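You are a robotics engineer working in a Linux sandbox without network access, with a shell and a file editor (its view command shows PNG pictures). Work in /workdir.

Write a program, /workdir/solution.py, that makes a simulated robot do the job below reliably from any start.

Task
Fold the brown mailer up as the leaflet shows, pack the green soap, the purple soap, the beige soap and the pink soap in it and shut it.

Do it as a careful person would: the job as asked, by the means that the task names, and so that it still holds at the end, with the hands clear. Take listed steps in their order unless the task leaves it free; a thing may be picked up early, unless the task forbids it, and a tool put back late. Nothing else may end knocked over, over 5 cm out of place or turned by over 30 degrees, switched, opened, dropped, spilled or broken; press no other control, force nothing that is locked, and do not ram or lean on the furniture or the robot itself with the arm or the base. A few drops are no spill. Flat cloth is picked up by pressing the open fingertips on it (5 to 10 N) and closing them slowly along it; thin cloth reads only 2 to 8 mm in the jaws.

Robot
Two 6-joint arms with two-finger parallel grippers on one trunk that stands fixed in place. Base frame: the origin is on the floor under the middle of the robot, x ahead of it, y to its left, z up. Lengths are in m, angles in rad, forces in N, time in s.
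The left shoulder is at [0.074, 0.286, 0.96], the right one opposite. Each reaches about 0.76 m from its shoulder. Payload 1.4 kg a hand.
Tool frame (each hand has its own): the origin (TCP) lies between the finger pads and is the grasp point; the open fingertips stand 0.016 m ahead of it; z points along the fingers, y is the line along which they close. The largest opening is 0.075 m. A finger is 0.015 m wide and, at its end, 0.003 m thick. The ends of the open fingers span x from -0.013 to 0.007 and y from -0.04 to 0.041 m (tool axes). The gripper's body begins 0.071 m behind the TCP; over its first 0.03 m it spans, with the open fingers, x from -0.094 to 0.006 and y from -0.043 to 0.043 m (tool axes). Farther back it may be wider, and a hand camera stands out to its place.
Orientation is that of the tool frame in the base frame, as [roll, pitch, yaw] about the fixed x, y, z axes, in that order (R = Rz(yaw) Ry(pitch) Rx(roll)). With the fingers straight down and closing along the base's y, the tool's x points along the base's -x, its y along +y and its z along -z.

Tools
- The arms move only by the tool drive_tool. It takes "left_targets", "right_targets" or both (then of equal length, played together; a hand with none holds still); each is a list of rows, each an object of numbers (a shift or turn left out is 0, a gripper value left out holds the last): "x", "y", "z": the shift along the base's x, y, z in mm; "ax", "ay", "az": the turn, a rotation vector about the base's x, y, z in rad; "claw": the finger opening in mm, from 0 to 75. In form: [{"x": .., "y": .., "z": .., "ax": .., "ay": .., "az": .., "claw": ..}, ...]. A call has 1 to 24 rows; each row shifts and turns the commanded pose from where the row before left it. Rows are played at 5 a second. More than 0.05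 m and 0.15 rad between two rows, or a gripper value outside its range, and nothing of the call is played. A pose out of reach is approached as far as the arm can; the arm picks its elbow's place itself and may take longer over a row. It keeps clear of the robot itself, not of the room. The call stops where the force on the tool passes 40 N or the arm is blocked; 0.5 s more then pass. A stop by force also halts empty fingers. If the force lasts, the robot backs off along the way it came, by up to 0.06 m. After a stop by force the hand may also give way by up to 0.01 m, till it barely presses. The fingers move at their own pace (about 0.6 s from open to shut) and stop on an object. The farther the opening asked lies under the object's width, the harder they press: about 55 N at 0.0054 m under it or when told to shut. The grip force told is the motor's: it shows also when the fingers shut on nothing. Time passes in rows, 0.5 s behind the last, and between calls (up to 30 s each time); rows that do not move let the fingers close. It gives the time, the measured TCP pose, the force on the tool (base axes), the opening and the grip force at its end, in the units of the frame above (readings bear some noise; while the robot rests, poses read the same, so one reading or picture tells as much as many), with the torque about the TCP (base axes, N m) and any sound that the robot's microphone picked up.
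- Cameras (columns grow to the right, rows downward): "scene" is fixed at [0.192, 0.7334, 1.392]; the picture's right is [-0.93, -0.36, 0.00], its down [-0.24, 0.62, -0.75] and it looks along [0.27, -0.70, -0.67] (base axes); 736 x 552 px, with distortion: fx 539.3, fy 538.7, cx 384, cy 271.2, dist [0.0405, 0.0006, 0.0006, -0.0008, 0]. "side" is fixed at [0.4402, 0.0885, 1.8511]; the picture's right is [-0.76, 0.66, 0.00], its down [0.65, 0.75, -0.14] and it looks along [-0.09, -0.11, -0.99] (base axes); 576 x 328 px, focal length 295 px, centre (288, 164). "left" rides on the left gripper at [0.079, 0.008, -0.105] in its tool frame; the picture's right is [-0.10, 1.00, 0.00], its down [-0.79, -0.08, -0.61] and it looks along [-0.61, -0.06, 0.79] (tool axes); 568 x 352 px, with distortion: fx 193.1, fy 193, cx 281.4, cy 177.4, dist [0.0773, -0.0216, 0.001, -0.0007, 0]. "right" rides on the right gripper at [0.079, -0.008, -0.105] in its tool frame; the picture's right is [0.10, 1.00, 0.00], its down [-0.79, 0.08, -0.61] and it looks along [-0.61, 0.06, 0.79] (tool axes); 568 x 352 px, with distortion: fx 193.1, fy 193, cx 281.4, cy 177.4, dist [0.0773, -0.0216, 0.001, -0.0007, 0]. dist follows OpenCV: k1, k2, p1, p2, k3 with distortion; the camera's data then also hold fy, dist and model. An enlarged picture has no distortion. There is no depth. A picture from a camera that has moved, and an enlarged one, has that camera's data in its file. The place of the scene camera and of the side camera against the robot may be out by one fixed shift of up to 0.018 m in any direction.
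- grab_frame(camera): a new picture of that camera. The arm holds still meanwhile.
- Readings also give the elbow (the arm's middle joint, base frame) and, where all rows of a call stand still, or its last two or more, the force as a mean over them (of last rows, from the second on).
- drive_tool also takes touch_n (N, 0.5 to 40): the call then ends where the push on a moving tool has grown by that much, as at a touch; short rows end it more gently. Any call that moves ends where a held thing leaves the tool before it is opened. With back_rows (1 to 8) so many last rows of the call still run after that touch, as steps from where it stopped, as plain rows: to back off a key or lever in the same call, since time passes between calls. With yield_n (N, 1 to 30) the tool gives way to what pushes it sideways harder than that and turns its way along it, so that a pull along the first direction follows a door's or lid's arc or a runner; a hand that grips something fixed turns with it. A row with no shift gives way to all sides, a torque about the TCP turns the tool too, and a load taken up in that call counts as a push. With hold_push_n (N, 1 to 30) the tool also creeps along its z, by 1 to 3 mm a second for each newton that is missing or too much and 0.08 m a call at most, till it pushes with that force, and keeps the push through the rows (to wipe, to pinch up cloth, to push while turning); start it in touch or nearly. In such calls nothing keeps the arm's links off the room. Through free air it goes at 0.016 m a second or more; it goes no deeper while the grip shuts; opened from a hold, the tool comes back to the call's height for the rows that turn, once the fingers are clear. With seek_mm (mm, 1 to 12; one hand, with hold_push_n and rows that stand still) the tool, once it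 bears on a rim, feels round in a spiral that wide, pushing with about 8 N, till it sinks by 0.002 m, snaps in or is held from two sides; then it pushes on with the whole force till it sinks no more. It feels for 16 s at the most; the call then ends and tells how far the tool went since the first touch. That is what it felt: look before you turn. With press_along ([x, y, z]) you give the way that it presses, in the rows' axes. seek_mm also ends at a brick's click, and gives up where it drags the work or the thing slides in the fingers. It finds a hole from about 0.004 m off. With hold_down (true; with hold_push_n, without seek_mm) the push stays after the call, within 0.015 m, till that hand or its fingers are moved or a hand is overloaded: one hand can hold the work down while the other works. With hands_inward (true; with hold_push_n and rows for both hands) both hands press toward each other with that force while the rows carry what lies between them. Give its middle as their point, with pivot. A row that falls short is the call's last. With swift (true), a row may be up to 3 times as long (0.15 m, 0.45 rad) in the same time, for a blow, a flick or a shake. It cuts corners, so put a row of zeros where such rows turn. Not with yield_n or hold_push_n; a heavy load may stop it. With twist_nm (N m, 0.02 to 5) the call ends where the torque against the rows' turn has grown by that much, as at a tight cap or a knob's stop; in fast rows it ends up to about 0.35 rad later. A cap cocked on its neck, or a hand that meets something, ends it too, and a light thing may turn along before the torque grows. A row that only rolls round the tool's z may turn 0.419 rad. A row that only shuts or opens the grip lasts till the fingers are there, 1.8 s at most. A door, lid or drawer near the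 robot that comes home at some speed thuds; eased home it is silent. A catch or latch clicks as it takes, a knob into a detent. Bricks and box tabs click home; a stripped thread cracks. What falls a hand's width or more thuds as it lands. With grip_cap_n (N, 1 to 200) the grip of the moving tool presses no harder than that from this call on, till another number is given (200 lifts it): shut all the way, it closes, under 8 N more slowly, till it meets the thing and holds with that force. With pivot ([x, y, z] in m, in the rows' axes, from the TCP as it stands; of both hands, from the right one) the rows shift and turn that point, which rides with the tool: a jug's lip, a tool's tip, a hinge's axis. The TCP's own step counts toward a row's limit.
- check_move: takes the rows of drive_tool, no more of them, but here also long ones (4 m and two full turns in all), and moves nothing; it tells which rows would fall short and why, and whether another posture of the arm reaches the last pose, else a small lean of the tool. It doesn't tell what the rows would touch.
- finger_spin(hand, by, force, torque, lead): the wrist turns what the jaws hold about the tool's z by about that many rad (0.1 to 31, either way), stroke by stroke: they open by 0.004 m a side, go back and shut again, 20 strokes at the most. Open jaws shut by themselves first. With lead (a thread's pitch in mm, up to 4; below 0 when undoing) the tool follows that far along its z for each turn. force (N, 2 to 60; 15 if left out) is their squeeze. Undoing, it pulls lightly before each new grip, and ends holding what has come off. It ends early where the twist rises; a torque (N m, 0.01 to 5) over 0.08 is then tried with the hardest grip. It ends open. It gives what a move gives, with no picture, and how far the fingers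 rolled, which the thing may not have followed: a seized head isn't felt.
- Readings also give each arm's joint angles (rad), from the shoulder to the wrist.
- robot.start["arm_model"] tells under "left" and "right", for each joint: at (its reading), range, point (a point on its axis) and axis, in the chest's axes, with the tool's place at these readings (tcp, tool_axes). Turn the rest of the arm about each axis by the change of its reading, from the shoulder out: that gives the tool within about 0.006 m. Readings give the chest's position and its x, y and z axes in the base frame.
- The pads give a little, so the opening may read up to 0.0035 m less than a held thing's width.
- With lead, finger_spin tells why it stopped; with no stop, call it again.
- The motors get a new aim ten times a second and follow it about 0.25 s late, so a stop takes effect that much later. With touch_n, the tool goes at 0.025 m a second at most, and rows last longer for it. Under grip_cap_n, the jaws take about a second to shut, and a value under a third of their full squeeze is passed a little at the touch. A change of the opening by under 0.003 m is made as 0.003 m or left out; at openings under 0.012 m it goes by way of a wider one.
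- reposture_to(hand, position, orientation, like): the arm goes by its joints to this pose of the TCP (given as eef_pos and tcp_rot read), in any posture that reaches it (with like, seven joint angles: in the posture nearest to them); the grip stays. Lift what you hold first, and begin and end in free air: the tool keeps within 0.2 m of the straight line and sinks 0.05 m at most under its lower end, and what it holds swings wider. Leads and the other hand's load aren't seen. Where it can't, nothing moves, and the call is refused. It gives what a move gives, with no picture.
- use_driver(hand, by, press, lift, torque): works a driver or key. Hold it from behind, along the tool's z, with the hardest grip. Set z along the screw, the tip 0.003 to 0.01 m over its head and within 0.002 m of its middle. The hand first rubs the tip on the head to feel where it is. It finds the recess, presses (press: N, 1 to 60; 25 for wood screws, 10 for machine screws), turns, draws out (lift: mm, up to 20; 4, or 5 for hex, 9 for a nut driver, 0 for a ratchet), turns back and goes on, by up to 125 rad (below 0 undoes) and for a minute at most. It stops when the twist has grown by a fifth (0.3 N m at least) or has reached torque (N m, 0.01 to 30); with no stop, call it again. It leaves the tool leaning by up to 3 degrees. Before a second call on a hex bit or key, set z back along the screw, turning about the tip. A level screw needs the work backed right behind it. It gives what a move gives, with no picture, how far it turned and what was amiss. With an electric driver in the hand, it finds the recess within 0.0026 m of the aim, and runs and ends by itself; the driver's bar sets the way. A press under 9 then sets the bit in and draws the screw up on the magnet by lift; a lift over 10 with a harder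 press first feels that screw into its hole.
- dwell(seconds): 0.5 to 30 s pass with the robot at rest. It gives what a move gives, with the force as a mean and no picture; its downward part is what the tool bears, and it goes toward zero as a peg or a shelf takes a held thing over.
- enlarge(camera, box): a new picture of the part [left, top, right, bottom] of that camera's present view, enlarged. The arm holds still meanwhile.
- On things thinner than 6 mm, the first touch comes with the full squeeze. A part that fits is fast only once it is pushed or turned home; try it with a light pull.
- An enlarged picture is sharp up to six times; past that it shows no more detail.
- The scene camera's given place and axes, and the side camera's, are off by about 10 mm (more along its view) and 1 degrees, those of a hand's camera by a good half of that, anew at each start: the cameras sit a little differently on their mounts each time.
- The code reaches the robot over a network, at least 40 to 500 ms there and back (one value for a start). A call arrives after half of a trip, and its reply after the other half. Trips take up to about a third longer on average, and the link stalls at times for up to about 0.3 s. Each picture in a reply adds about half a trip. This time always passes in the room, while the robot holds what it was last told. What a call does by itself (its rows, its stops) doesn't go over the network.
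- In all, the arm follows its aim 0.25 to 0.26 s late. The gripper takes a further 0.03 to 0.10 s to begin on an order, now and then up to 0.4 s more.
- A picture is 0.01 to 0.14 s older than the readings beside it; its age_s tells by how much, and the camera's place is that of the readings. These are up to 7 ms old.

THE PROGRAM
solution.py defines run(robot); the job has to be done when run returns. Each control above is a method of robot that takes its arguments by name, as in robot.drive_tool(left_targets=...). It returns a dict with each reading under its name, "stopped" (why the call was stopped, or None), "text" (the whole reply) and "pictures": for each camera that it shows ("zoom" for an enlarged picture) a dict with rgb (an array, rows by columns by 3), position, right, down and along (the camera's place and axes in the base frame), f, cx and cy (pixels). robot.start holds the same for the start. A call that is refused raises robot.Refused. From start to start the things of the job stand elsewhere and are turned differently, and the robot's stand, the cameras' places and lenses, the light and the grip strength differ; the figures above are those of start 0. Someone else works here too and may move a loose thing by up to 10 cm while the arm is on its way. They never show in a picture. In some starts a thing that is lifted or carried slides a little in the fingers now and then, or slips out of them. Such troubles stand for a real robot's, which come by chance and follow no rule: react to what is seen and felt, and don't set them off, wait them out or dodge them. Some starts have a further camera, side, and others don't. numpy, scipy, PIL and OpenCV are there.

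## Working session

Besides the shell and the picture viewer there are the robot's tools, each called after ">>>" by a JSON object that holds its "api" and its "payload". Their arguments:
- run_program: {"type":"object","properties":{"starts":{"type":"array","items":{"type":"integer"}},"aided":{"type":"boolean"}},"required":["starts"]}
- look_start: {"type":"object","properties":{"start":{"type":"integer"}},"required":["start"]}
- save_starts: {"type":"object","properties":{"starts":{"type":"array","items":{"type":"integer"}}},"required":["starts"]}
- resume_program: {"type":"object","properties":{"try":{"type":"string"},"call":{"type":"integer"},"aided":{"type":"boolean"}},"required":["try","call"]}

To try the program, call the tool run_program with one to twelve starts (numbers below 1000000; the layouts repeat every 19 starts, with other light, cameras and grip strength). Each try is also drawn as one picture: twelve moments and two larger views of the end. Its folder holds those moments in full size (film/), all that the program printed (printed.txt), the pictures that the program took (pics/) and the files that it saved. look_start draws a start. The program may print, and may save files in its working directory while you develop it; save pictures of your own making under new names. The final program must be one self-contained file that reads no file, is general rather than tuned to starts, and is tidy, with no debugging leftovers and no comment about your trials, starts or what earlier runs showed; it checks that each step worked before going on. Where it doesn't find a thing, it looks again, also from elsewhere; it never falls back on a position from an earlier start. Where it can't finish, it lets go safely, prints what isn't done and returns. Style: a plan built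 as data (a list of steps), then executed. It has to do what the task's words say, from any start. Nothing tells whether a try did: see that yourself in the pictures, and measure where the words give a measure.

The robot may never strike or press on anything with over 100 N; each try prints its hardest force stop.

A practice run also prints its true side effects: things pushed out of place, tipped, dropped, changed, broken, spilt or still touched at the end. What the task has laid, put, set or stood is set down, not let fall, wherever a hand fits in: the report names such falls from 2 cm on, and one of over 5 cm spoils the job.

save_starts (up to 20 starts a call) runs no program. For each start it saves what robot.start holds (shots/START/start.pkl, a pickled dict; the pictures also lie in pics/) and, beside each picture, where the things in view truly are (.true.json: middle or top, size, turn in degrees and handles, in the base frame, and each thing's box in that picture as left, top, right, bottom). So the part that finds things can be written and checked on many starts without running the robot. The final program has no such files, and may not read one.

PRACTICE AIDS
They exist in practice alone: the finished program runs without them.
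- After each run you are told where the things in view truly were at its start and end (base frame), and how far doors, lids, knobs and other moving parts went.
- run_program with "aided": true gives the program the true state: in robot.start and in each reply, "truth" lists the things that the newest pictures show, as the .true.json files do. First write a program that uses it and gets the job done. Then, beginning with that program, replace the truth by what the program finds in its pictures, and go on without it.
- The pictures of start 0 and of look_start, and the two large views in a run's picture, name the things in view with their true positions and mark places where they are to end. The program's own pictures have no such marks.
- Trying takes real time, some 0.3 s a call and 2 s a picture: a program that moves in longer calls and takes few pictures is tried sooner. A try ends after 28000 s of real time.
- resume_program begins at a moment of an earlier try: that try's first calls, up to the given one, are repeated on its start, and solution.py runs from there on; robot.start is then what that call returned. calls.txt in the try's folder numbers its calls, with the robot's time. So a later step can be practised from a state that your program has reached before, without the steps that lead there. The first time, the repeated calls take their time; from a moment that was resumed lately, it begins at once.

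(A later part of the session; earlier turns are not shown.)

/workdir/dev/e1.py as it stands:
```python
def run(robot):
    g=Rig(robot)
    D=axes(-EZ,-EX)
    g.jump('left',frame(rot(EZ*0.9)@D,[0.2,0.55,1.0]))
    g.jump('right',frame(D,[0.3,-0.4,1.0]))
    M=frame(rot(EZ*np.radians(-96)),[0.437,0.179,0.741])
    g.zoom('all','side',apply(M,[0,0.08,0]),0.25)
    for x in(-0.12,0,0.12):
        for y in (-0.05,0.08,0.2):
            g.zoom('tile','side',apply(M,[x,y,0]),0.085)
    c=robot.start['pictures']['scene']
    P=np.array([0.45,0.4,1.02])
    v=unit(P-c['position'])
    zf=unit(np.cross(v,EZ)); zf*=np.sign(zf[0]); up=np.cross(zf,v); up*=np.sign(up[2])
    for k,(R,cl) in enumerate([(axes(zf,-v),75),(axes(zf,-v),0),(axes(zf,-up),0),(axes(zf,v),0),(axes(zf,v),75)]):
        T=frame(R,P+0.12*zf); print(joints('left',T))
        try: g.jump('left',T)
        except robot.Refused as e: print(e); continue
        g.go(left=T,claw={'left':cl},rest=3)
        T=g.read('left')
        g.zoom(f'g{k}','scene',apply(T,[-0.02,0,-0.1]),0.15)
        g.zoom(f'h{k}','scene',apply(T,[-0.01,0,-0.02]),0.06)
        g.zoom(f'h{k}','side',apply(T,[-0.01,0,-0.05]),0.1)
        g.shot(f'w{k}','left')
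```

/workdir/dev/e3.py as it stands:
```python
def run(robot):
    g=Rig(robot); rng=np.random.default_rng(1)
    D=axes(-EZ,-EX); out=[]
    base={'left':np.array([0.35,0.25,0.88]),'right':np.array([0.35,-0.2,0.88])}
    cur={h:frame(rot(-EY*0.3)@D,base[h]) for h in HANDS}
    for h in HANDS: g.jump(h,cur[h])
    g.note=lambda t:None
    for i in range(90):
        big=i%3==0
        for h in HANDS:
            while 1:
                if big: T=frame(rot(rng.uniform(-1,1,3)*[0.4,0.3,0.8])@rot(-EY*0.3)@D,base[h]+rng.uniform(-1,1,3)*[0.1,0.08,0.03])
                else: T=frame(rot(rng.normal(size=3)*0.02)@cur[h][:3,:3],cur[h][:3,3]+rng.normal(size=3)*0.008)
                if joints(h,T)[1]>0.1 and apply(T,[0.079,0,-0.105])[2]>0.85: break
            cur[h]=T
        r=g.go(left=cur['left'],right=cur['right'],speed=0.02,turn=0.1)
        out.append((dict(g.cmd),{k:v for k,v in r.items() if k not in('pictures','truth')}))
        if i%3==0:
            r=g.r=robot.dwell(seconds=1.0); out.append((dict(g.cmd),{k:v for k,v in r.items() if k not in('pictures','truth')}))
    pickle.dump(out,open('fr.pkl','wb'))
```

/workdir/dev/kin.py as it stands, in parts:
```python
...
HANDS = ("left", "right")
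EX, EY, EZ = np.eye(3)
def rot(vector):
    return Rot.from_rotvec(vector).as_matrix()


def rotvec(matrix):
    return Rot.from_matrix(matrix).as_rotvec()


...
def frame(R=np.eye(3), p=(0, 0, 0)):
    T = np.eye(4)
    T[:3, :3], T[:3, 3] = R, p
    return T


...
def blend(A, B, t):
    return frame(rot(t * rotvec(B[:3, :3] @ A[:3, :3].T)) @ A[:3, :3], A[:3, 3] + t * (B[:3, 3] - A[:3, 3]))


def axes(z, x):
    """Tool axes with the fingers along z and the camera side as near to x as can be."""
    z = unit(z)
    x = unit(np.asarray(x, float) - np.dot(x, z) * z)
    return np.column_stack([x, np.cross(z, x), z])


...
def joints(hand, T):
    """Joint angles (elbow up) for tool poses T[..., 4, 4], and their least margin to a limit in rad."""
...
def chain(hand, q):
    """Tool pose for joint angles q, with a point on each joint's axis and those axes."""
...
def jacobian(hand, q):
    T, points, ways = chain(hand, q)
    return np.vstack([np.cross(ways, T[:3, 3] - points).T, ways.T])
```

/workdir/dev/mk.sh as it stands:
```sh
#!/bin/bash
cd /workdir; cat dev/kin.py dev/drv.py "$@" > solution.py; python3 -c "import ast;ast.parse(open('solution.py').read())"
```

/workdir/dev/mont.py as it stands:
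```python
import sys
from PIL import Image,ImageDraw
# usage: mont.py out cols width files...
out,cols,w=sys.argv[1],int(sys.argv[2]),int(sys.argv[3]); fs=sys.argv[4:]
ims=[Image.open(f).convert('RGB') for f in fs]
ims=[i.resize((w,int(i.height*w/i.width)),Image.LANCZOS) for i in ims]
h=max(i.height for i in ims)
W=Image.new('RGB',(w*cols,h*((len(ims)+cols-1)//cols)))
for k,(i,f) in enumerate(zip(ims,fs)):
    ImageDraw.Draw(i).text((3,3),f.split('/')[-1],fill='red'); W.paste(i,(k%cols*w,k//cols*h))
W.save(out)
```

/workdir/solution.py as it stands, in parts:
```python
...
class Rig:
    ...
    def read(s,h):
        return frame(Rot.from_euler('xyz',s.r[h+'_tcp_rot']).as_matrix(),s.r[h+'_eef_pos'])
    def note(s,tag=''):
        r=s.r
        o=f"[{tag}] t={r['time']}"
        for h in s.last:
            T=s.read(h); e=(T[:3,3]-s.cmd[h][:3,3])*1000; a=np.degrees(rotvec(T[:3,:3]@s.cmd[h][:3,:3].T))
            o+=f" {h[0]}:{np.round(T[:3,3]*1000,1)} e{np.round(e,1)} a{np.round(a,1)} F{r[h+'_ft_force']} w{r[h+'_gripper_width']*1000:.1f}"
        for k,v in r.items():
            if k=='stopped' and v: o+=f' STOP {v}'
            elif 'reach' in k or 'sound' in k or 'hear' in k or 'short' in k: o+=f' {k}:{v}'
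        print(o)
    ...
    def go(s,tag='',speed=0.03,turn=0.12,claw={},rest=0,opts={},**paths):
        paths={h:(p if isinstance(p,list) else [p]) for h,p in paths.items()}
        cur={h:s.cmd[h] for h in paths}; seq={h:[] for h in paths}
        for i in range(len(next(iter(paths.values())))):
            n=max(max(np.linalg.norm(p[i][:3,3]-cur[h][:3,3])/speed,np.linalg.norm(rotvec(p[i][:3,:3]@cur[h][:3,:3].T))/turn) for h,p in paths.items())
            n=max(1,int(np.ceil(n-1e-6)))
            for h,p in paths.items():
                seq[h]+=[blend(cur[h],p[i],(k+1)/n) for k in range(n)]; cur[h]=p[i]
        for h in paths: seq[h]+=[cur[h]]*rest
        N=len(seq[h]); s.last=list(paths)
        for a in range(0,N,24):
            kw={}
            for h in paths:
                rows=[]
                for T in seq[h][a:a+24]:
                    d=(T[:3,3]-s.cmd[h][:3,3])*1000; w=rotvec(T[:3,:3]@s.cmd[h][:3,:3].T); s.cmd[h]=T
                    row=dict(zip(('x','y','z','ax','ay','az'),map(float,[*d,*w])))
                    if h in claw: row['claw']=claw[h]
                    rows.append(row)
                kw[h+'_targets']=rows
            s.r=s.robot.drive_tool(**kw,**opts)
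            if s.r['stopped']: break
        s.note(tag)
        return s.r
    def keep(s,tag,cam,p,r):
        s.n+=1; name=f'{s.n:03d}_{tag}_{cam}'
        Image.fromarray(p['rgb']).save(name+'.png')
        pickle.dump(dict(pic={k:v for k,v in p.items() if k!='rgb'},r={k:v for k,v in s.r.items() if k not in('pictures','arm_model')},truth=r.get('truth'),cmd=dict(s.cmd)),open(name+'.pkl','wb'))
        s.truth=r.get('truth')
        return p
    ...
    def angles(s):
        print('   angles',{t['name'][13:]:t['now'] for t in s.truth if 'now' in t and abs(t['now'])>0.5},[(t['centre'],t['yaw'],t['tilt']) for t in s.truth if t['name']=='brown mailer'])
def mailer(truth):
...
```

```bash
cd /workdir; cat > dev/drv.py <<'E'
import pickle
from PIL import Image
KP=np.array([80,80,80,10,10,10.]); LAG=np.array([0.007,0.019,0.018,0.021,0.015,0.014]); SAG=np.array([0,0,0,0,0,0.])
rad=np.radians
class Rig:
    def __init__(s,robot):
        s.robot=robot; s.r=robot.start; s.n=0; s.truth=s.r.get('truth'); s.cams={k:v for k,v in s.r['pictures'].items() if k in('scene','side')}
        s.cmd={h:s.read(h) for h in HANDS}; s.aim=dict(s.cmd); s.F={h:np.zeros(3) for h in HANDS}; s.sg={h:np.zeros(6) for h in HANDS}
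        s.last=[]
    def read(s,h):
        return frame(Rot.from_euler('xyz',s.r[h+'_tcp_rot']).as_matrix(),s.r[h+'_eef_pos'])
    def force(s,h):
        q=joints(h,s.read(h))[0]; tau=(joints(h,s.cmd[h])[0]-q)*KP; J=jacobian(h,q); J=J[:3]+np.cross(J[3:].T,s.read(h)[:3,2]*0.016).T
        w=1/(LAG*KP); return np.linalg.lstsq(J.T*w[:,None],tau*w,rcond=None)[0]
    def note(s,tag=''):
        r=s.r
        if 'truth' in r: s.truth=r['truth']
        o=f"[{tag}] t={r['time']}"
        for h in s.last:
            T=s.read(h); e=(T[:3,3]-s.aim[h][:3,3])*1000; a=np.degrees(rotvec(T[:3,:3]@s.aim[h][:3,:3].T))
            o+=f" {h[0]}: e{np.round(e,1)} a{np.round(a,1)} F{np.round(s.force(h),1)} w{r[h+'_gripper_width']*1000:.1f}"
        for k,v in r.items():
            if k=='stopped' and v: o+=f' STOP {v}'
            elif 'reach' in k or 'sound' in k or 'hear' in k or 'short' in k or 'micro' in k: o+=f' {k}:{v}'
        print(o,s.angles())
    def jump(s,h,T):
        s.r=s.robot.reposture_to(hand=h,position=T[:3,3].tolist(),orientation=Rot.from_matrix(T[:3,:3]).as_euler('xyz').tolist())
        s.cmd[h]=T.copy(); s.aim[h]=T.copy(); s.F[h]=np.zeros(3); s.last=[h]; s.note('jump')
    def send(s,seq,claw={},opts={}):
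        N=len(next(iter(seq.values())))
        out={h:[] for h in seq}; cur={h:s.cmd[h] for h in seq}
        for i in range(N):
            n=max(max(np.linalg.norm(p[i][:3,3]-cur[h][:3,3])/0.049,np.linalg.norm(rotvec(p[i][:3,:3]@cur[h][:3,:3].T))/0.148) for h,p in seq.items())
            n=max(1,int(np.ceil(n)))
            for h,p in seq.items():
                out[h]+=[(blend(cur[h],p[i],(k+1)/n),i) for k in range(n)]; cur[h]=p[i]
        for a in range(0,len(out[h]),24):
            kw={}
            for h in seq:
                rows=[]
                for T,i in out[h][a:a+24]:
                    d=(T[:3,3]-s.cmd[h][:3,3])*1000; w=rotvec(T[:3,:3]@s.cmd[h][:3,:3].T); s.cmd[h]=T
                    row=dict(zip(('x','y','z','ax','ay','az'),map(float,[*d,*w])))
                    if h in claw: row['claw']=float(claw[h])
                    rows.append(row)
                kw[h+'_targets']=rows
            s.r=s.robot.drive_tool(**kw,**opts)
            if s.r['stopped']: break
    def ff(s,h,q,F):
        J=jacobian(h,q); z=chain(h,q)[0][:3,2]
        return J.T@np.r_[F,np.cross(z*0.016,F)]/KP
    def go(s,tag='',speed=0.02,turn=0.1,claw={},rest=1,opts={},F={},fix=0,**paths):
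        paths={h:(p if isinstance(p,list) else [p]) for h,p in paths.items()}
        cur={h:s.aim[h] for h in paths}; seq={h:[] for h in paths}
        for i in range(len(next(iter(paths.values())))):
            n=max(max(np.linalg.norm(p[i][:3,3]-cur[h][:3,3])/speed,np.linalg.norm(rotvec(p[i][:3,:3]@cur[h][:3,:3].T))/turn) for h,p in paths.items())
            n=max(1,int(np.ceil(n-1e-6)),3 if F and i==0 else 0)
            for h,p in paths.items():
                seq[h]+=[blend(cur[h],p[i],(k+1)/n) for k in range(n)]; cur[h]=p[i]
        cm={}
        for h in paths:
            qh=joints(h,s.read(h))[0]; sg=s.sg[h].copy(); cm[h]=[]; F1=np.array(F.get(h,s.F[h]),float)
            for i,T in enumerate(seq[h]):
                q,m=joints(h,T)
                if m<0: print('  LIMIT',h,np.round(q,2),m)
                d=q-qh; mv=np.abs(d)>0.002; sg=np.where(mv,np.sign(d),sg); qh=np.where(d*sg>0,q,qh)
                Fi=s.F[h]+(F1-s.F[h])*min(1,(i+1)/3)
                cm[h].append(chain(h,q+LAG*sg+s.ff(h,q,Fi))[0])
            cm[h]+=[cm[h][-1]]*rest
            s.sg[h]=sg; s.aim[h]=cur[h]; s.F[h]=F1
        s.last=list(paths)
        s.send(cm,claw,opts)
        for k in range(fix):
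            cm={}
            for h in paths:
                q=joints(h,s.aim[h])[0]; qm=joints(h,s.read(h))[0]; d=q-qm; c=joints(h,s.cmd[h])[0]
                if np.linalg.norm(s.read(h)[:3,3]-s.aim[h][:3,3])<0.0012: continue
                same=d*s.sg[h]>0
                c=np.where(np.abs(d)<0.002,qm+0.5*(c-qm),np.where(same,np.where(np.abs(c-qm)>0.7*LAG,c+d,q+LAG*np.sign(d)),q+LAG*np.sign(d)))
                s.sg[h]=np.where(np.abs(d)<0.002,s.sg[h],np.sign(d)); cm[h]=[chain(h,c)[0]]*2
            if not cm: break
            s.send(cm)
        s.note(tag)
        return s.r
    def keep(s,tag,cam,p,r):
        s.n+=1; name=f'{s.n:03d}_{tag}_{cam}'
        Image.fromarray(p['rgb']).save(name+'.png')
        pickle.dump(dict(pic={k:v for k,v in p.items() if k!='rgb'},r={k:v for k,v in s.r.items() if k not in('pictures','arm_model')},truth=r.get('truth'),cmd=dict(s.cmd)),open(name+'.pkl','wb'))
        s.truth=r.get('truth')
        return p
    def shot(s,tag,cam):
        r=s.robot.grab_frame(camera=cam); return s.keep(tag,cam,r['pictures'][cam],r)
    def zoom(s,tag,cam,p,half):
        if cam not in s.cams: s.cams[cam]=s.shot('full',cam)
        c=s.cams[cam]
        d=np.array(p)-c['position']; z=d@c['along']; u=c['cx']+c['f']*d@c['right']/z; v=c['cy']+c['f']*d@c['down']/z
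        H,W=c['rgb'].shape[:2]; h=half*c['f']/z; w=h*W/H
        r=s.robot.enlarge(camera=cam,box=[int(max(0,u-w)),int(max(0,v-h)),int(min(W,u+w)),int(min(H,v+h))])
        return s.keep(tag,cam,r['pictures']['zoom'],r)
    def angles(s):
        if not s.truth: return ''
        return ' '.join(['%s=%d'%(''.join(w[0] for w in t['name'][13:].split()),t['now']) for t in sorted(s.truth,key=lambda t:t['name']) if 'now' in t and abs(t['now'])>0.5]+[f"{t['centre']} {t['yaw']} {t['tilt']}" for t in s.truth if t['name']=='brown mailer'])
def mailer(truth):
    m=[t for t in truth if t['name']=='brown mailer'][0]
    return frame(rot(EZ*np.radians(m['yaw'])),m['centre'])
def tipat(M,p,R,tip=(0,0,0.016)):
    return M@frame(R,np.array(p)/1e3-R@np.array(tip))
E
cat > dev/e2.py <<'E'
def run(robot):
    g=Rig(robot); M=mailer(robot.start['truth']); m=M[:3,:3]
    D=axes(-EZ,-EY)
    RL=rot(-EY*rad(15))@D
    L=lambda x,y,z:tipat(M,[x,y,z],RL)
    g.jump('left',L(-30,0,100))
    g.go(left=L(-30,0,10),claw=dict(left=0),fix=2)
    g.go('hold',left=L(-30,0,0),F=dict(left=[0,0,-12]))
    first=True
    for tilt,cl in((0,0),(25,0),(0,75),(25,75)):
        RR=rot(EY*rad(tilt))@D
        Rr=lambda x,y,z:tipat(M,[x,y,z],RR,(0,-cl/2000,0.016) if (RR[:,1]@EX)<0 else (0,cl/2000,0.016))
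        if first: g.jump('right',Rr(215,0,100)); first=False
        g.go(right=Rr(210,0,10),claw=dict(right=cl),fix=2)
        g.go('down',right=Rr(210,0,-1),F=dict(right=[0,0,-3]),speed=0.005)
        g.go('in',right=Rr(195,0,-1),F=dict(right=m@[-2,0,-3]),speed=0.005)
        g.go('in',right=Rr(195,0,-1),F=dict(right=m@[-6,0,-3]),speed=0.005)
        g.shot('c','right')
        g.go('up',right=Rr(195,0,0),F=dict(right=m@[-4,0,0]),speed=0.003)
        g.go('up',right=Rr(195,0,6),F=dict(right=m@[-4,0,0.5]),speed=0.003)
        g.shot('d','right')
        g.go('up',right=Rr(193,0,20),F=dict(right=m@[-2,0,0.5]),speed=0.003)
        g.shot('e','right')
        g.go('back',right=Rr(220,0,20),F=dict(right=m@[0,0,0]),speed=0.01)
E
dev/mk.sh dev/e2.py; cat > dev/last.sh <<'E'
#!/bin/bash
cd /workdir; d=$(ls -d runs/* | tail -1); echo $d; cut -c1-${W:-220} $d/printed.txt | tail -${T:-200}
[ -n "$1" ] && (cd $d; python3 ../../dev/mont.py /tmp/m.png ${C:-4} ${P:-500} $(ls $@))
exit 0
E
chmod +x dev/last.sh
```

```text
(no output)
```

>>> {"api": "run_program", "payload": {"starts": [11], "aided": true}}

```text
start 11: the program ran to its end; ended at 72 s after 56 calls; force stops 0; side effects: sampler is still touched; picture: runs/008_start11/film.png
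truly, at the start (base frame, m): brown mailer middle [0.373, 0.154, 0.741], turned -109.0 degrees; green soap middle [0.428, -0.239, 0.754], turned 149.0 degrees; brown mailer inside top [0.377, 0.152, 0.742], turned -109.0 degrees; purple soap middle [0.358, -0.204, 0.754], turned 152.0 degrees; beige soap middle [0.396, -0.303, 0.754], turned 155.0 degrees; pink soap middle [0.326, -0.269, 0.754], turned 158.0 degrees; green soap tray middle [0.377, -0.254, 0.745], turned 154.0 degrees; brown mailer right front ear middle [0.261, 0.077, 0.741], turned to -0.0 degrees (shut 90.0, open 0.0); brown mailer right wall top middle [0.327, 0.019, 0.741], turned to 0.0 degrees (shut 90.0, open 0.0); brown mailer right inner wall middle [0.318, -0.008, 0.741], turned to 0.0 degrees (shut 90.0, open 0.0); brown mailer right outer wall middle [0.337, 0.046, 0.741], turned to -0.0 degrees (shut 90.0, open 0.0); brown mailer right back ear middle [0.415, 0.024, 0.741], turned to 0.0 degrees (shut 90.0, open 0.0); brown mailer front wall middle [0.295, 0.18, 0.741], turned to 0.0 degrees (shut 90.0, open 0.0); brown mailer back wall middle [0.451, 0.127, 0.741], turned to -0.0 degrees (shut 90.0, open 0.0); brown mailer right lid wing middle [0.498, 0.009, 0.741], turned to 0.0 degrees (shut 90.0, open 0.0); brown mailer left front ear middle [0.332, 0.283, 0.741], turned to -0.0 degrees (shut 90.0, open 0.0)
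truly, at the end (base frame, m): brown mailer middle [0.374, 0.156, 0.741], turned -109.0 degrees; green soap middle [0.428, -0.239, 0.754], turned 149.0 degrees; brown mailer inside top [0.378, 0.155, 0.742], turned -109.0 degrees; purple soap middle [0.358, -0.204, 0.754], turned 152.0 degrees; beige soap middle [0.396, -0.303, 0.754], turned 155.0 degrees; pink soap middle [0.326, -0.269, 0.754], turned 158.0 degrees; brown mailer right inner wall middle [0.318, -0.006, 0.743], turned to 1.1 degrees (shut 90.0, open 0.0); brown mailer right wall top middle [0.328, 0.021, 0.741], turned to 1.0 degrees (shut 90.0, open 0.0); brown mailer left outer wall middle [0.411, 0.263, 0.741], turned to 0.0 degrees (shut 90.0, open 0.0); brown mailer front wall middle [0.296, 0.183, 0.741], turned to 0.0 degrees (shut 90.0, open 0.0); brown mailer back wall middle [0.452, 0.129, 0.741], turned to 0.0 degrees (shut 90.0, open 0.0); brown mailer right outer wall middle [0.337, 0.049, 0.741], turned to 0.2 degrees (shut 90.0, open 0.0); brown mailer left wall top middle [0.421, 0.291, 0.741], turned to -0.0 degrees (shut 90.0, open 0.0); brown mailer left front ear middle [0.333, 0.285, 0.741], turned to 0.0 degrees (shut 90.0, open 0.0); brown mailer left back ear middle [0.486, 0.232, 0.741], turned to 0.0 degrees (shut 90.0, open 0.0); brown mailer right front ear middle [0.262, 0.08, 0.741], turned to 0.0 degrees (shut 90.0, open 0.0)
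truly, parts that move: brown mailer right front ear turns from 90 (shut) to 0 (open) degrees: -0 at the start, -0 to -0 on the way, 0 at the end; brown mailer right wall top turns from 90 (shut) to 0 (open) degrees: 0 at the start, 0 to 3.2 on the way, 1 at the end; brown mailer right inner wall turns from 90 (shut) to 0 (open) degrees: 0 at the start, 0 to 2.9 on the way, 1.1 at the end; brown mailer right outer wall turns from 90 (shut) to 0 (open) degrees: -0 at the start, -0 to 4.3 on the way, 0.2 at the end; brown mailer right back ear turns from 90 (shut) to 0 (open) degrees: 0 at the start, 0 to 0 on the way, 0 at the end; brown mailer front wall turns from 90 (shut) to 0 (open) degrees: 0 at the start, 0 to 0 on the way, 0 at the end; brown mailer back wall turns from 90 (shut) to 0 (open) degrees: -0 at the start, -0 to -0 on the way, 0 at the end; brown mailer right lid wing turns from 90 (shut) to 0 (open) degrees: 0 at the start, 0 to 0 on the way, 0 at the end
 1.6   9.  -13.6] w0.0 riw=1 rwt=0 [0.373, 0.153, 0.741] -109.0 0
[in] t=31.2 r: e[-3.2 -1.  -2.6] a[-0.8  0.9  0.1] F[ 2.6  8.3 -4.3] w0.0 [0.374, 0.155, 0.741] -109.0 0
[up] t=33.1 r: e[-3.  -2.1 -3.6] a[-0.6  0.8 -0.1] F[0.7 0.8 6.1] w0.0 [0.374, 0.155, 0.741] -109.0 0
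[up] t=34.6 r: e[-2.9 -1.4 -3.8] a[-0.4  0.8 -0.2] F[0.9 0.3 7.9] w0.0 riw=1 row=2 rwt=1 [0.374, 0.155, 0.741] -109.0 0
[up] t=36.9 r: e[5.8 7.2 3. ] a[ 1.2 -1.1 -0.3] F[-0.1 -0.4  1.8] w0.0 riw=1 rwt=0 [0.374, 0.155, 0.741] -109.0 0
[back] t=38.9 r: e[-4.5 -2.1 -4. ] a[-0.4  0.4  0.2] F[ 0.2 -2.8  6.6] w0.0 riw=1 rwt=0 [0.374, 0.155, 0.741] -109.0 0
[] t=43.0 r: e[1.2 0.8 0.9] a[ 0.3 -0.2  0. ] F[ 0.5  0.2 -1.4] w74.5 riw=1 rwt=0 [0.374, 0.155, 0.741] -109.0 0
[down] t=44.5 r: e[-1.3 -3.2  1.6] a[-0.6  0.1  0.1] F[ 0.4  0.4 -7.6] w74.5 riw=1 rwt=0 [0.374, 0.155, 0.741] -109.0 0
[in] t=46.1 r: e[-5.  -5.7  3.6] a[-1.2  1.4 -0.2] F[-0.1  3.4 -6.5] w74.2 riw=1 rwt=0 [0.374, 0.155, 0.741] -109.0 0
[in] t=47.7 r: e[-3.4 -1.1  3.1] a[-0.4  1.  -0.5] F[ 2.1  7.6 -6.9] w74.5 riw=1 rwt=0 [0.374, 0.155, 0.741] -109.0 0
[up] t=49.6 r: e[-3.3 -2.3  2.1] a[-0.6  0.9 -0.3] F[ 1.3  4.7 -7.3] w74.8 riw=1 rwt=0 [0.374, 0.155, 0.741] -109.0 0
[up] t=51.2 r: e[-3.1 -1.8 -3. ] a[-0.5  0.8  0.2] F[1.9 2.9 3.9] w75.0 riw=1 rwt=0 [0.374, 0.155, 0.741] -109.0 0
[up] t=53.5 r: e[-3.4 -4.  -6.7] a[-1.3  0.7 -0.1] F[1.3 1.5 5.5] w74.8 riw=2 row=4 rwt=2 [0.374, 0.155, 0.741] -109.0 0
[back] t=55.4 r: e[-4.  -2.5 -6.3] a[-0.7  1.2  0.1] F[1.2 0.2 4.4] w74.5 riw=1 rwt=1 [0.374, 0.155, 0.741] -109.0 0
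[] t=59.6 r: e[0.  0.7 0.1] a[ 0.3 -0.3  0.1] F[-0.9 -3.1  5. ] w74.5 riw=1 rwt=1 [0.374, 0.155, 0.741] -109.0 0
[down] t=61.1 r: e[-6.1 -7.2 -3. ] a[-1.8  1.   0.1] F[ 1.4  1.6 -5.1] w74.2 riw=1 rwt=1 [0.374, 0.155, 0.741] -109.0 0
[in] t=62.6 r: e[-11.5 -17.1  -3.5] a[-3.8  2.8 -0.2] F[  1.6   7.9 -10.9] w74.8 riw=1 rwt=1 [0.374, 0.155, 0.741] -109.0 0
[in] t=64.1 r: e[-11.1 -15.5  -2.6] a[-3.4  2.8 -0.3] F[ 3.3 13.  -9.9] w75.0 riw=1 rwt=1 [0.374, 0.155, 0.741] -109.0 0
[up] t=66.1 r: e[-1.8  0.4 -2.1] a[-0.4  0.3  0. ] F[0.4 2.2 4.4] w74.8 [0.374, 0.156, 0.741] -109.0 0
[up] t=67.6 r: e[-0.8 -0.1 -4. ] a[-0.4  0.1  0.1] F[ 0.4 -0.7  8.7] w74.8 row=1 rwt=0 [0.374, 0.156, 0.741] -109.0 0
[up] t=70.0 r: e[3.5 7.9 3.7] a[ 1.7 -0.5 -0.2] F[-0.6 -0.4  2.9] w74.5 riw=1 rwt=1 [0.374, 0.156, 0.741] -109.0 0
[back] t=71.9 r: e[-3.8 -2.2 -5.7] a[-0.6  0.8  0.3] F[ 0.4 -2.2  5.7] w74.5 riw=1 rwt=1 [0.374, 0.156, 0.741] -109.0 0
```

```bash
cd /workdir; dev/last.sh '0*.png'
```

```text
runs/008_start11
[jump] t=1.2 l: e[-1.4  7.3  7.9] a[2.7 0.9 4.3] F[-0.  -2.2 -4.7] w75.0 [0.373, 0.154, 0.741] -109.0 0
[] t=4.3 l: e[ 0.7 -0.5 -0.5] a[-0.  -0.2 -0.3] F[-0.1 -1.1 -1.9] w0.0 [0.373, 0.154, 0.741] -109.0 0
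[hold] t=5.8 l: e[-1.1  0.8 -0.3] a[ 0.3  0.  -0.2] F[ -0.7  -2.  -16.5] w0.0 [0.373, 0.154, 0.741] -109.0 0
[jump] t=7.0 r: e[-7.5 -2.   7.8] a[0.  0.8 4.5] F[ 1.3  1.2 -3. ] w75.0 [0.373, 0.154, 0.741] -109.0 0
[] t=10.1 r: e[0.9 0.5 0.1] a[0.2 0.  0. ] F[ 0.1  0.3 -0.3] w0.0 [0.373, 0.154, 0.741] -109.0 0
[down] t=11.6 r: e[-3.4 -2.6  0.1] a[-0.8  0.5  0.1] F[-0.1  1.1 -9.6] w0.0 [0.373, 0.153, 0.741] -109.0 0
[in] t=13.2 r: e[ -7.2 -10.3   1.1] a[-2.1  2.1 -0.1] F[-0.1  4.  -6.8] w0.0 [0.373, 0.153, 0.741] -109.0 0
[in] t=14.7 r: e[-4.9 -4.   1.2] a[-0.8  1.4 -0.5] F[ 2.1  7.9 -7.1] w0.0 [0.373, 0.153, 0.741] -109.0 0
[up] t=16.7 r: e[-4.6 -4.5  0.1] a[-0.9  1.2  0.3] F[ 2.   4.9 -4.5] w0.0 [0.373, 0.154, 0.741] -109.0 0
[up] t=18.2 r: e[-4.5 -4.4 -5.2] a[-1.1  1.1  0.3] F[2.2 3.4 5.1] w0.0 [0.373, 0.154, 0.741] -109.0 0
[up] t=20.6 r: e[-5.  -5.9 -5.7] a[-1.3  1.  -0.1] F[0.7 2.4 6.6] w0.0 riw=2 row=4 rwt=3 [0.373, 0.154, 0.741] -109.0 0
[back] t=22.5 r: e[-3.9 -3.2 -4.8] a[-0.6  1.2  0.1] F[1.2 0.4 3.7] w0.0 riw=1 rwt=0 [0.373, 0.154, 0.741] -109.0 0
[] t=26.6 r: e[-0.4 -1.1  0.1] a[-0.1 -0.3  0. ] F[-0.5 -2.6  2.7] w0.0 riw=1 rwt=0 [0.373, 0.154, 0.741] -109.0 0
[down] t=28.1 r: e[-6.1 -5.4 -3.9] a[-0.6  1.2  0.1] F[ 0.4  1.3 -4. ] w0.0 riw=1 rwt=0 [0.373, 0.154, 0.741] -109.0 0
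[in] t=29.7 r: e[-11.9 -16.1  -2.7] a[-3.3  3.1 -0.3] F[  1.6   9.  -13.6] w0.0 riw=1 rwt=0 [0.373, 0.153, 0.741] -109.0 0
[in] t=31.2 r: e[-3.2 -1.  -2.6] a[-0.8  0.9  0.1] F[ 2.6  8.3 -4.3] w0.0 [0.374, 0.155, 0.741] -109.0 0
[up] t=33.1 r: e[-3.  -2.1 -3.6] a[-0.6  0.8 -0.1] F[0.7 0.8 6.1] w0.0 [0.374, 0.155, 0.741] -109.0 0
[up] t=34.6 r: e[-2.9 -1.4 -3.8] a[-0.4  0.8 -0.2] F[0.9 0.3 7.9] w0.0 riw=1 row=2 rwt=1 [0.374, 0.155, 0.741] -109.0 0
[up] t=36.9 r: e[5.8 7.2 3. ] a[ 1.2 -1.1 -0.3] F[-0.1 -0.4  1.8] w0.0 riw=1 rwt=0 [0.374, 0.155, 0.741] -109.0 0
[back] t=38.9 r: e[-4.5 -2.1 -4. ] a[-0.4  0.4  0.2] F[ 0.2 -2.8  6.6] w0.0 riw=1 rwt=0 [0.374, 0.155, 0.741] -109.0 0
[] t=43.0 r: e[1.2 0.8 0.9] a[ 0.3 -0.2  0. ] F[ 0.5  0.2 -1.4] w74.5 riw=1 rwt=0 [0.374, 0.155, 0.741] -109.0 0
[down] t=44.5 r: e[-1.3 -3.2  1.6] a[-0.6  0.1  0.1] F[ 0.4  0.4 -7.6] w74.5 riw=1 rwt=0 [0.374, 0.155, 0.741] -109.0 0
[in] t=46.1 r: e[-5.  -5.7  3.6] a[-1.2  1.4 -0.2] F[-0.1  3.4 -6.5] w74.2 riw=1 rwt=0 [0.374, 0.155, 0.741] -109.0 0
[in] t=47.7 r: e[-3.4 -1.1  3.1] a[-0.4  1.  -0.5] F[ 2.1  7.6 -6.9] w74.5 riw=1 rwt=0 [0.374, 0.155, 0.741] -109.0 0
[up] t=49.6 r: e[-3.3 -2.3  2.1] a[-0.6  0.9 -0.3] F[ 1.3  4.7 -7.3] w74.8 riw=1 rwt=0 [0.374, 0.155, 0.741] -109.0 0
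[up] t=51.2 r: e[-3.1 -1.8 -3. ] a[-0.5  0.8  0.2] F[1.9 2.9 3.9] w75.0 riw=1 rwt=0 [0.374, 0.155, 0.741] -109.0 0
[up] t=53.5 r: e[-3.4 -4.  -6.7] a[-1.3  0.7 -0.1] F[1.3 1.5 5.5] w74.8 riw=2 row=4 rwt=2 [0.374, 0.155, 0.741] -109.0 0
[back] t=55.4 r: e[-4.  -2.5 -6.3] a[-0.7  1.2  0.1] F[1.2 0.2 4.4] w74.5 riw=1 rwt=1 [0.374, 0.155, 0.741] -109.0 0
[] t=59.6 r: e[0.  0.7 0.1] a[ 0.3 -0.3  0.1] F[-0.9 -3.1  5. ] w74.5 riw=1 rwt=1 [0.374, 0.155, 0.741] -109.0 0
[down] t=61.1 r: e[-6.1 -7.2 -3. ] a[-1.8  1.   0.1] F[ 1.4  1.6 -5.1] w74.2 riw=1 rwt=1 [0.374, 0.155, 0.741] -109.0 0
[in] t=62.6 r: e[-11.5 -17.1  -3.5] a[-3.8  2.8 -0.2] F[  1.6   7.9 -10.9] w74.8 riw=1 rwt=1 [0.374, 0.155, 0.741] -109.0 0
[in] t=64.1 r: e[-11.1 -15.5  -2.6] a[-3.4  2.8 -0.3] F[ 3.3 13.  -9.9] w75.0 riw=1 rwt=1 [0.374, 0.155, 0.741] -109.0 0
[up] t=66.1 r: e[-1.8  0.4 -2.1] a[-0.4  0.3  0. ] F[0.4 2.2 4.4] w74.8 [0.374, 0.156, 0.741] -109.0 0
[up] t=67.6 r: e[-0.8 -0.1 -4. ] a[-0.4  0.1  0.1] F[ 0.4 -0.7  8.7] w74.8 row=1 rwt=0 [0.374, 0.156, 0.741] -109.0 0
[up] t=70.0 r: e[3.5 7.9 3.7] a[ 1.7 -0.5 -0.2] F[-0.6 -0.4  2.9] w74.5 riw=1 rwt=1 [0.374, 0.156, 0.741] -109.0 0
[back] t=71.9 r: e[-3.8 -2.2 -5.7] a[-0.6  0.8  0.3] F[ 0.4 -2.2  5.7] w74.5 riw=1 rwt=1 [0.374, 0.156, 0.741] -109.0 0
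```

View /tmp/m.png

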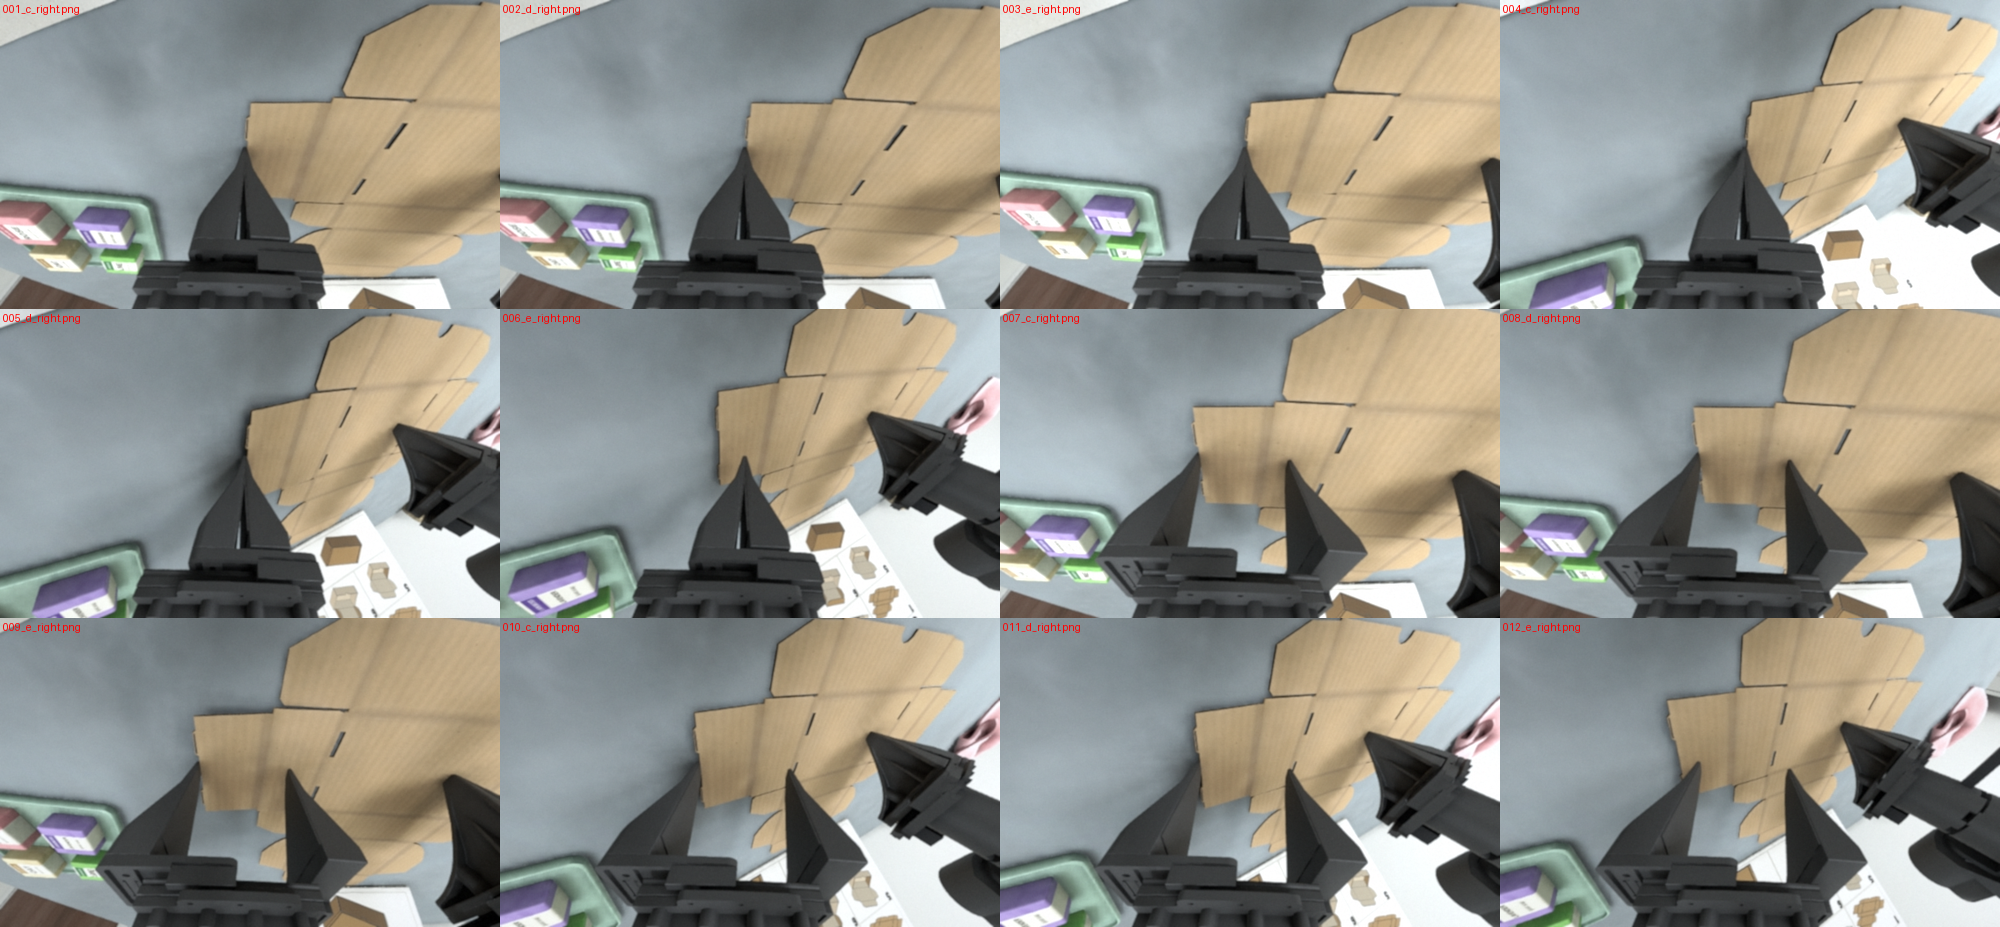

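```bash
cd /workdir; cat > dev/e5.py <<'E'
def run(robot):
    g=Rig(robot); M=mailer(robot.start['truth']); m=M[:3,:3]
    RL=rot(-EY*rad(25))@axes(-EZ,-EX-EY)
    L=lambda x,y,z:tipat(M,[x,y,z],RL)
    g.jump('left',L(-60,30,100))
    g.go(left=L(-60,30,10),claw=dict(left=0),fix=2)
    g.go('hold',left=L(-60,30,0),F=dict(left=[0,0,-12]))
    D=axes(-EZ,EX)
    def Rr(y,z,t=0): return tipat(M,[55,y,z],rot(EX*rad(t))@D)
    def arc(a,r=52,off=2,t=0): return Rr(-56.2-r*np.cos(rad(a))-off*np.sin(rad(a)),r*np.sin(rad(a))-off*np.cos(rad(a)),t)
    def ang(): return [t['now'] for t in g.truth if t['name']=='brown mailer front wall'][0]
    g.jump('right',Rr(-125,100))
    g.go(right=Rr(-120,10),claw=dict(right=0),fix=2)
    g.go('down',right=Rr(-120,-1),F=dict(right=[0,0,-3]),speed=0.005)
    g.go('in',right=Rr(-109,-1),F=dict(right=m@[0,5,-2]),speed=0.005)
    g.shot('c','right')
    g.go('up',right=Rr(-109,6),F=dict(right=m@[0,4,0.5]),speed=0.003)
    g.go('up',right=arc(20,53,0),F=dict(right=m@[0,3,0.5]),speed=0.003)
    g.go('up',right=arc(30,53,0),F=dict(right=m@[0,2,0.5]),speed=0.003)
    g.shot('d','right')
    g.go('up',right=arc(40,53,0),F=dict(right=m@[0,1,0]),speed=0.003)
    g.go('back',right=Rr(-125,35),F=dict(right=m@[0,0,0]),speed=0.01)
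    g.shot('e','right')
    for a in (60,90,120,150):
        a0=ang()
        g.go('pre',right=Rr(-125,5,25),speed=0.01)
        g.go('arc',right=[arc(b,42,4,25-min(b,90)*0.15) for b in np.arange(max(a0,10),a+1,10)]+[arc(a,42,4,25-min(a,90)*0.15)],speed=0.01,fix=1)
        g.shot('f','right')
        g.go('rel',right=[arc(b,42,4,25-min(b,90)*0.15) for b in np.arange(a,10,-10)],speed=0.01)
        g.r=robot.dwell(seconds=5); g.note('dwell')
    g.r=robot.dwell(seconds=30); g.note('dwell')
    g.r=robot.dwell(seconds=30); g.note('dwell')
E
dev/mk.sh dev/e5.py
```

```text
(no output)
```

>>> {"api": "run_program", "payload": {"starts": [11], "aided": true}}

```text
start 11: the program crashed; ended at 6 s after 5 calls; force stops 0; side effects: sampler is still touched; picture: runs/009_start11/film.png
truly, at the start (base frame, m): brown mailer middle [0.373, 0.154, 0.741], turned -109.0 degrees; green soap middle [0.428, -0.239, 0.754], turned 149.0 degrees; brown mailer inside top [0.377, 0.152, 0.742], turned -109.0 degrees; purple soap middle [0.358, -0.204, 0.754], turned 152.0 degrees; beige soap middle [0.396, -0.303, 0.754], turned 155.0 degrees; pink soap middle [0.326, -0.269, 0.754], turned 158.0 degrees; green soap tray middle [0.377, -0.254, 0.745], turned 154.0 degrees; brown mailer right front ear middle [0.261, 0.077, 0.741], turned to -0.0 degrees (shut 90.0, open 0.0); brown mailer right wall top middle [0.327, 0.019, 0.741], turned to 0.0 degrees (shut 90.0, open 0.0); brown mailer right inner wall middle [0.318, -0.008, 0.741], turned to 0.0 degrees (shut 90.0, open 0.0); brown mailer right outer wall middle [0.337, 0.046, 0.741], turned to -0.0 degrees (shut 90.0, open 0.0); brown mailer right back ear middle [0.415, 0.024, 0.741], turned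 to 0.0 degrees (shut 90.0, open 0.0); brown mailer front wall middle [0.295, 0.18, 0.741], turned to 0.0 degrees (shut 90.0, open 0.0); brown mailer back wall middle [0.451, 0.127, 0.741], turned to -0.0 degrees (shut 90.0, open 0.0); brown mailer right lid wing middle [0.498, 0.009, 0.741], turned to 0.0 degrees (shut 90.0, open 0.0); brown mailer left front ear middle [0.332, 0.283, 0.741], turned to -0.0 degrees (shut 90.0, open 0.0)
truly, at the end (base frame, m): brown mailer middle [0.373, 0.154, 0.741], turned -109.0 degrees; green soap middle [0.428, -0.239, 0.754], turned 149.0 degrees; brown mailer inside top [0.377, 0.152, 0.742], turned -109.0 degrees; purple soap middle [0.358, -0.204, 0.754], turned 152.0 degrees; beige soap middle [0.396, -0.303, 0.754], turned 155.0 degrees; pink soap middle [0.326, -0.269, 0.754], turned 158.0 degrees; brown mailer left outer wall middle [0.41, 0.261, 0.741], turned to 0.0 degrees (shut 90.0, open 0.0); brown mailer left back ear middle [0.485, 0.23, 0.741], turned to 0.0 degrees (shut 90.0, open 0.0); brown mailer left wall top middle [0.419, 0.288, 0.741], turned to 0.0 degrees (shut 90.0, open 0.0); brown mailer back wall middle [0.451, 0.127, 0.741], turned to 0.0 degrees (shut 90.0, open 0.0); brown mailer left inner wall middle [0.428, 0.316, 0.741], turned to 0.0 degrees (shut 90.0, open 0.0); brown mailer left front ear middle [0.332, 0.283, 0.741], turned to 0.0 degrees (shut 90.0, open 0.0); brown mailer front wall middle [0.295, 0.18, 0.741], turned to 0.0 degrees (shut 90.0, open 0.0); brown mailer left lid wing middle [0.561, 0.191, 0.741], turned to 0.0 degrees (shut 90.0, open 0.0); brown mailer lid middle [0.528, 0.101, 0.741], turned to 0.0 degrees (shut 90.0, open 0.0); brown mailer right outer wall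 middle [0.337, 0.046, 0.741], turned to -0.0 degrees (shut 90.0, open 0.0)
truly, parts that move: brown mailer right front ear turns from 90 (shut) to 0 (open) degrees: -0 at the start, -0 to -0 on the way, -0 at the end; brown mailer right wall top turns from 90 (shut) to 0 (open) degrees: 0 at the start, 0 to 0 on the way, 0 at the end; brown mailer right inner wall turns from 90 (shut) to 0 (open) degrees: 0 at the start, 0 to 0 on the way, 0 at the end; brown mailer right outer wall turns from 90 (shut) to 0 (open) degrees: -0 at the start, -0 to -0 on the way, -0 at the end; brown mailer right back ear turns from 90 (shut) to 0 (open) degrees: 0 at the start, 0 to 0 on the way, 0 at the end; brown mailer front wall turns from 90 (shut) to 0 (open) degrees: 0 at the start, 0 to 0 on the way, 0 at the end; brown mailer back wall turns from 90 (shut) to 0 (open) degrees: -0 at the start, -0 to -0 on the way, 0 at the end; brown mailer right lid wing turns from 90 (shut) to 0 (open) degrees: 0 at the start, 0 to 0 on the way, 0 at the end
[jump] t=1.5 l: e[-1.6  6.1 11.1] a[2.6 0.9 4.3] F[ 0.6 -2.2 -5.1] w75.0 [0.373, 0.154, 0.741] -109.0 0
[] t=4.5 l: e[-0.8  0.7  0.3] a[-0.  -0.1  0.1] F[ 0.4 -0.3 -3.6] w0.0 [0.373, 0.154, 0.741] -109.0 0
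[hold] t=6.0 l: e[-1.3  2.9  0.9] a[ 0.9  0.2 -0.1] F[ -0.2  -1.3 -18.5] w0.0 [0.373, 0.154, 0.741] -109.0 0
Traceback (most recent call last):
  File "solution.py", line 219, in run
    g.jump('right',Rr(-125,100))
    ~~~~~~^^^^^^^^^^^^^^^^^^^^^^
  File "solution.py", line 127, in jump
    s.r=s.robot.reposture_to(hand=h,position=T[:3,3].tolist(),orientation=Rot.from_matrix(T[:3,:3]).as_euler('xyz').tolist())
        ~~~~~~~~~~~~~~~~~~~~^^^^^^^^^^^^^^^^^^^^^^^^^^^^^^^^^^^^^^^^^^^^^^^^^^^^^^^^^^^^^^^^^^^^^^^^^^^^^^^^^^^^^^^^^^^^^^^^^
Refused: it found no way there; nothing moved
```

```bash
cd /workdir; dev/last.sh '0*.png' | head -16
```

```text
runs/009_start11
[jump] t=1.5 l: e[-1.6  6.1 11.1] a[2.6 0.9 4.3] F[ 0.6 -2.2 -5.1] w75.0 [0.373, 0.154, 0.741] -109.0 0
[] t=4.5 l: e[-0.8  0.7  0.3] a[-0.  -0.1  0.1] F[ 0.4 -0.3 -3.6] w0.0 [0.373, 0.154, 0.741] -109.0 0
[hold] t=6.0 l: e[-1.3  2.9  0.9] a[ 0.9  0.2 -0.1] F[ -0.2  -1.3 -18.5] w0.0 [0.373, 0.154, 0.741] -109.0 0
Traceback (most recent call last):
  File "solution.py", line 219, in run
    g.jump('right',Rr(-125,100))
    ~~~~~~^^^^^^^^^^^^^^^^^^^^^^
  File "solution.py", line 127, in jump
    s.r=s.robot.reposture_to(hand=h,position=T[:3,3].tolist(),orientation=Rot.from_matrix(T[:3,:3]).as_euler('xyz').tolist())
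        ~~~~~~~~~~~~~~~~~~~~^^^^^^^^^^^^^^^^^^^^^^^^^^^^^^^^^^^^^^^^^^^^^^^^^^^^^^^^^^^^^^^^^^^^^^^^^^^^^^^^^^^^^^^^^^^^^^^^^
Traceback (most recent call last):
  File "/workdir/runs/009_start11/../../dev/mont.py", line 7, in <module>
    h=max(i.height for i in ims)
ValueError: max() iterable argument is empty
```

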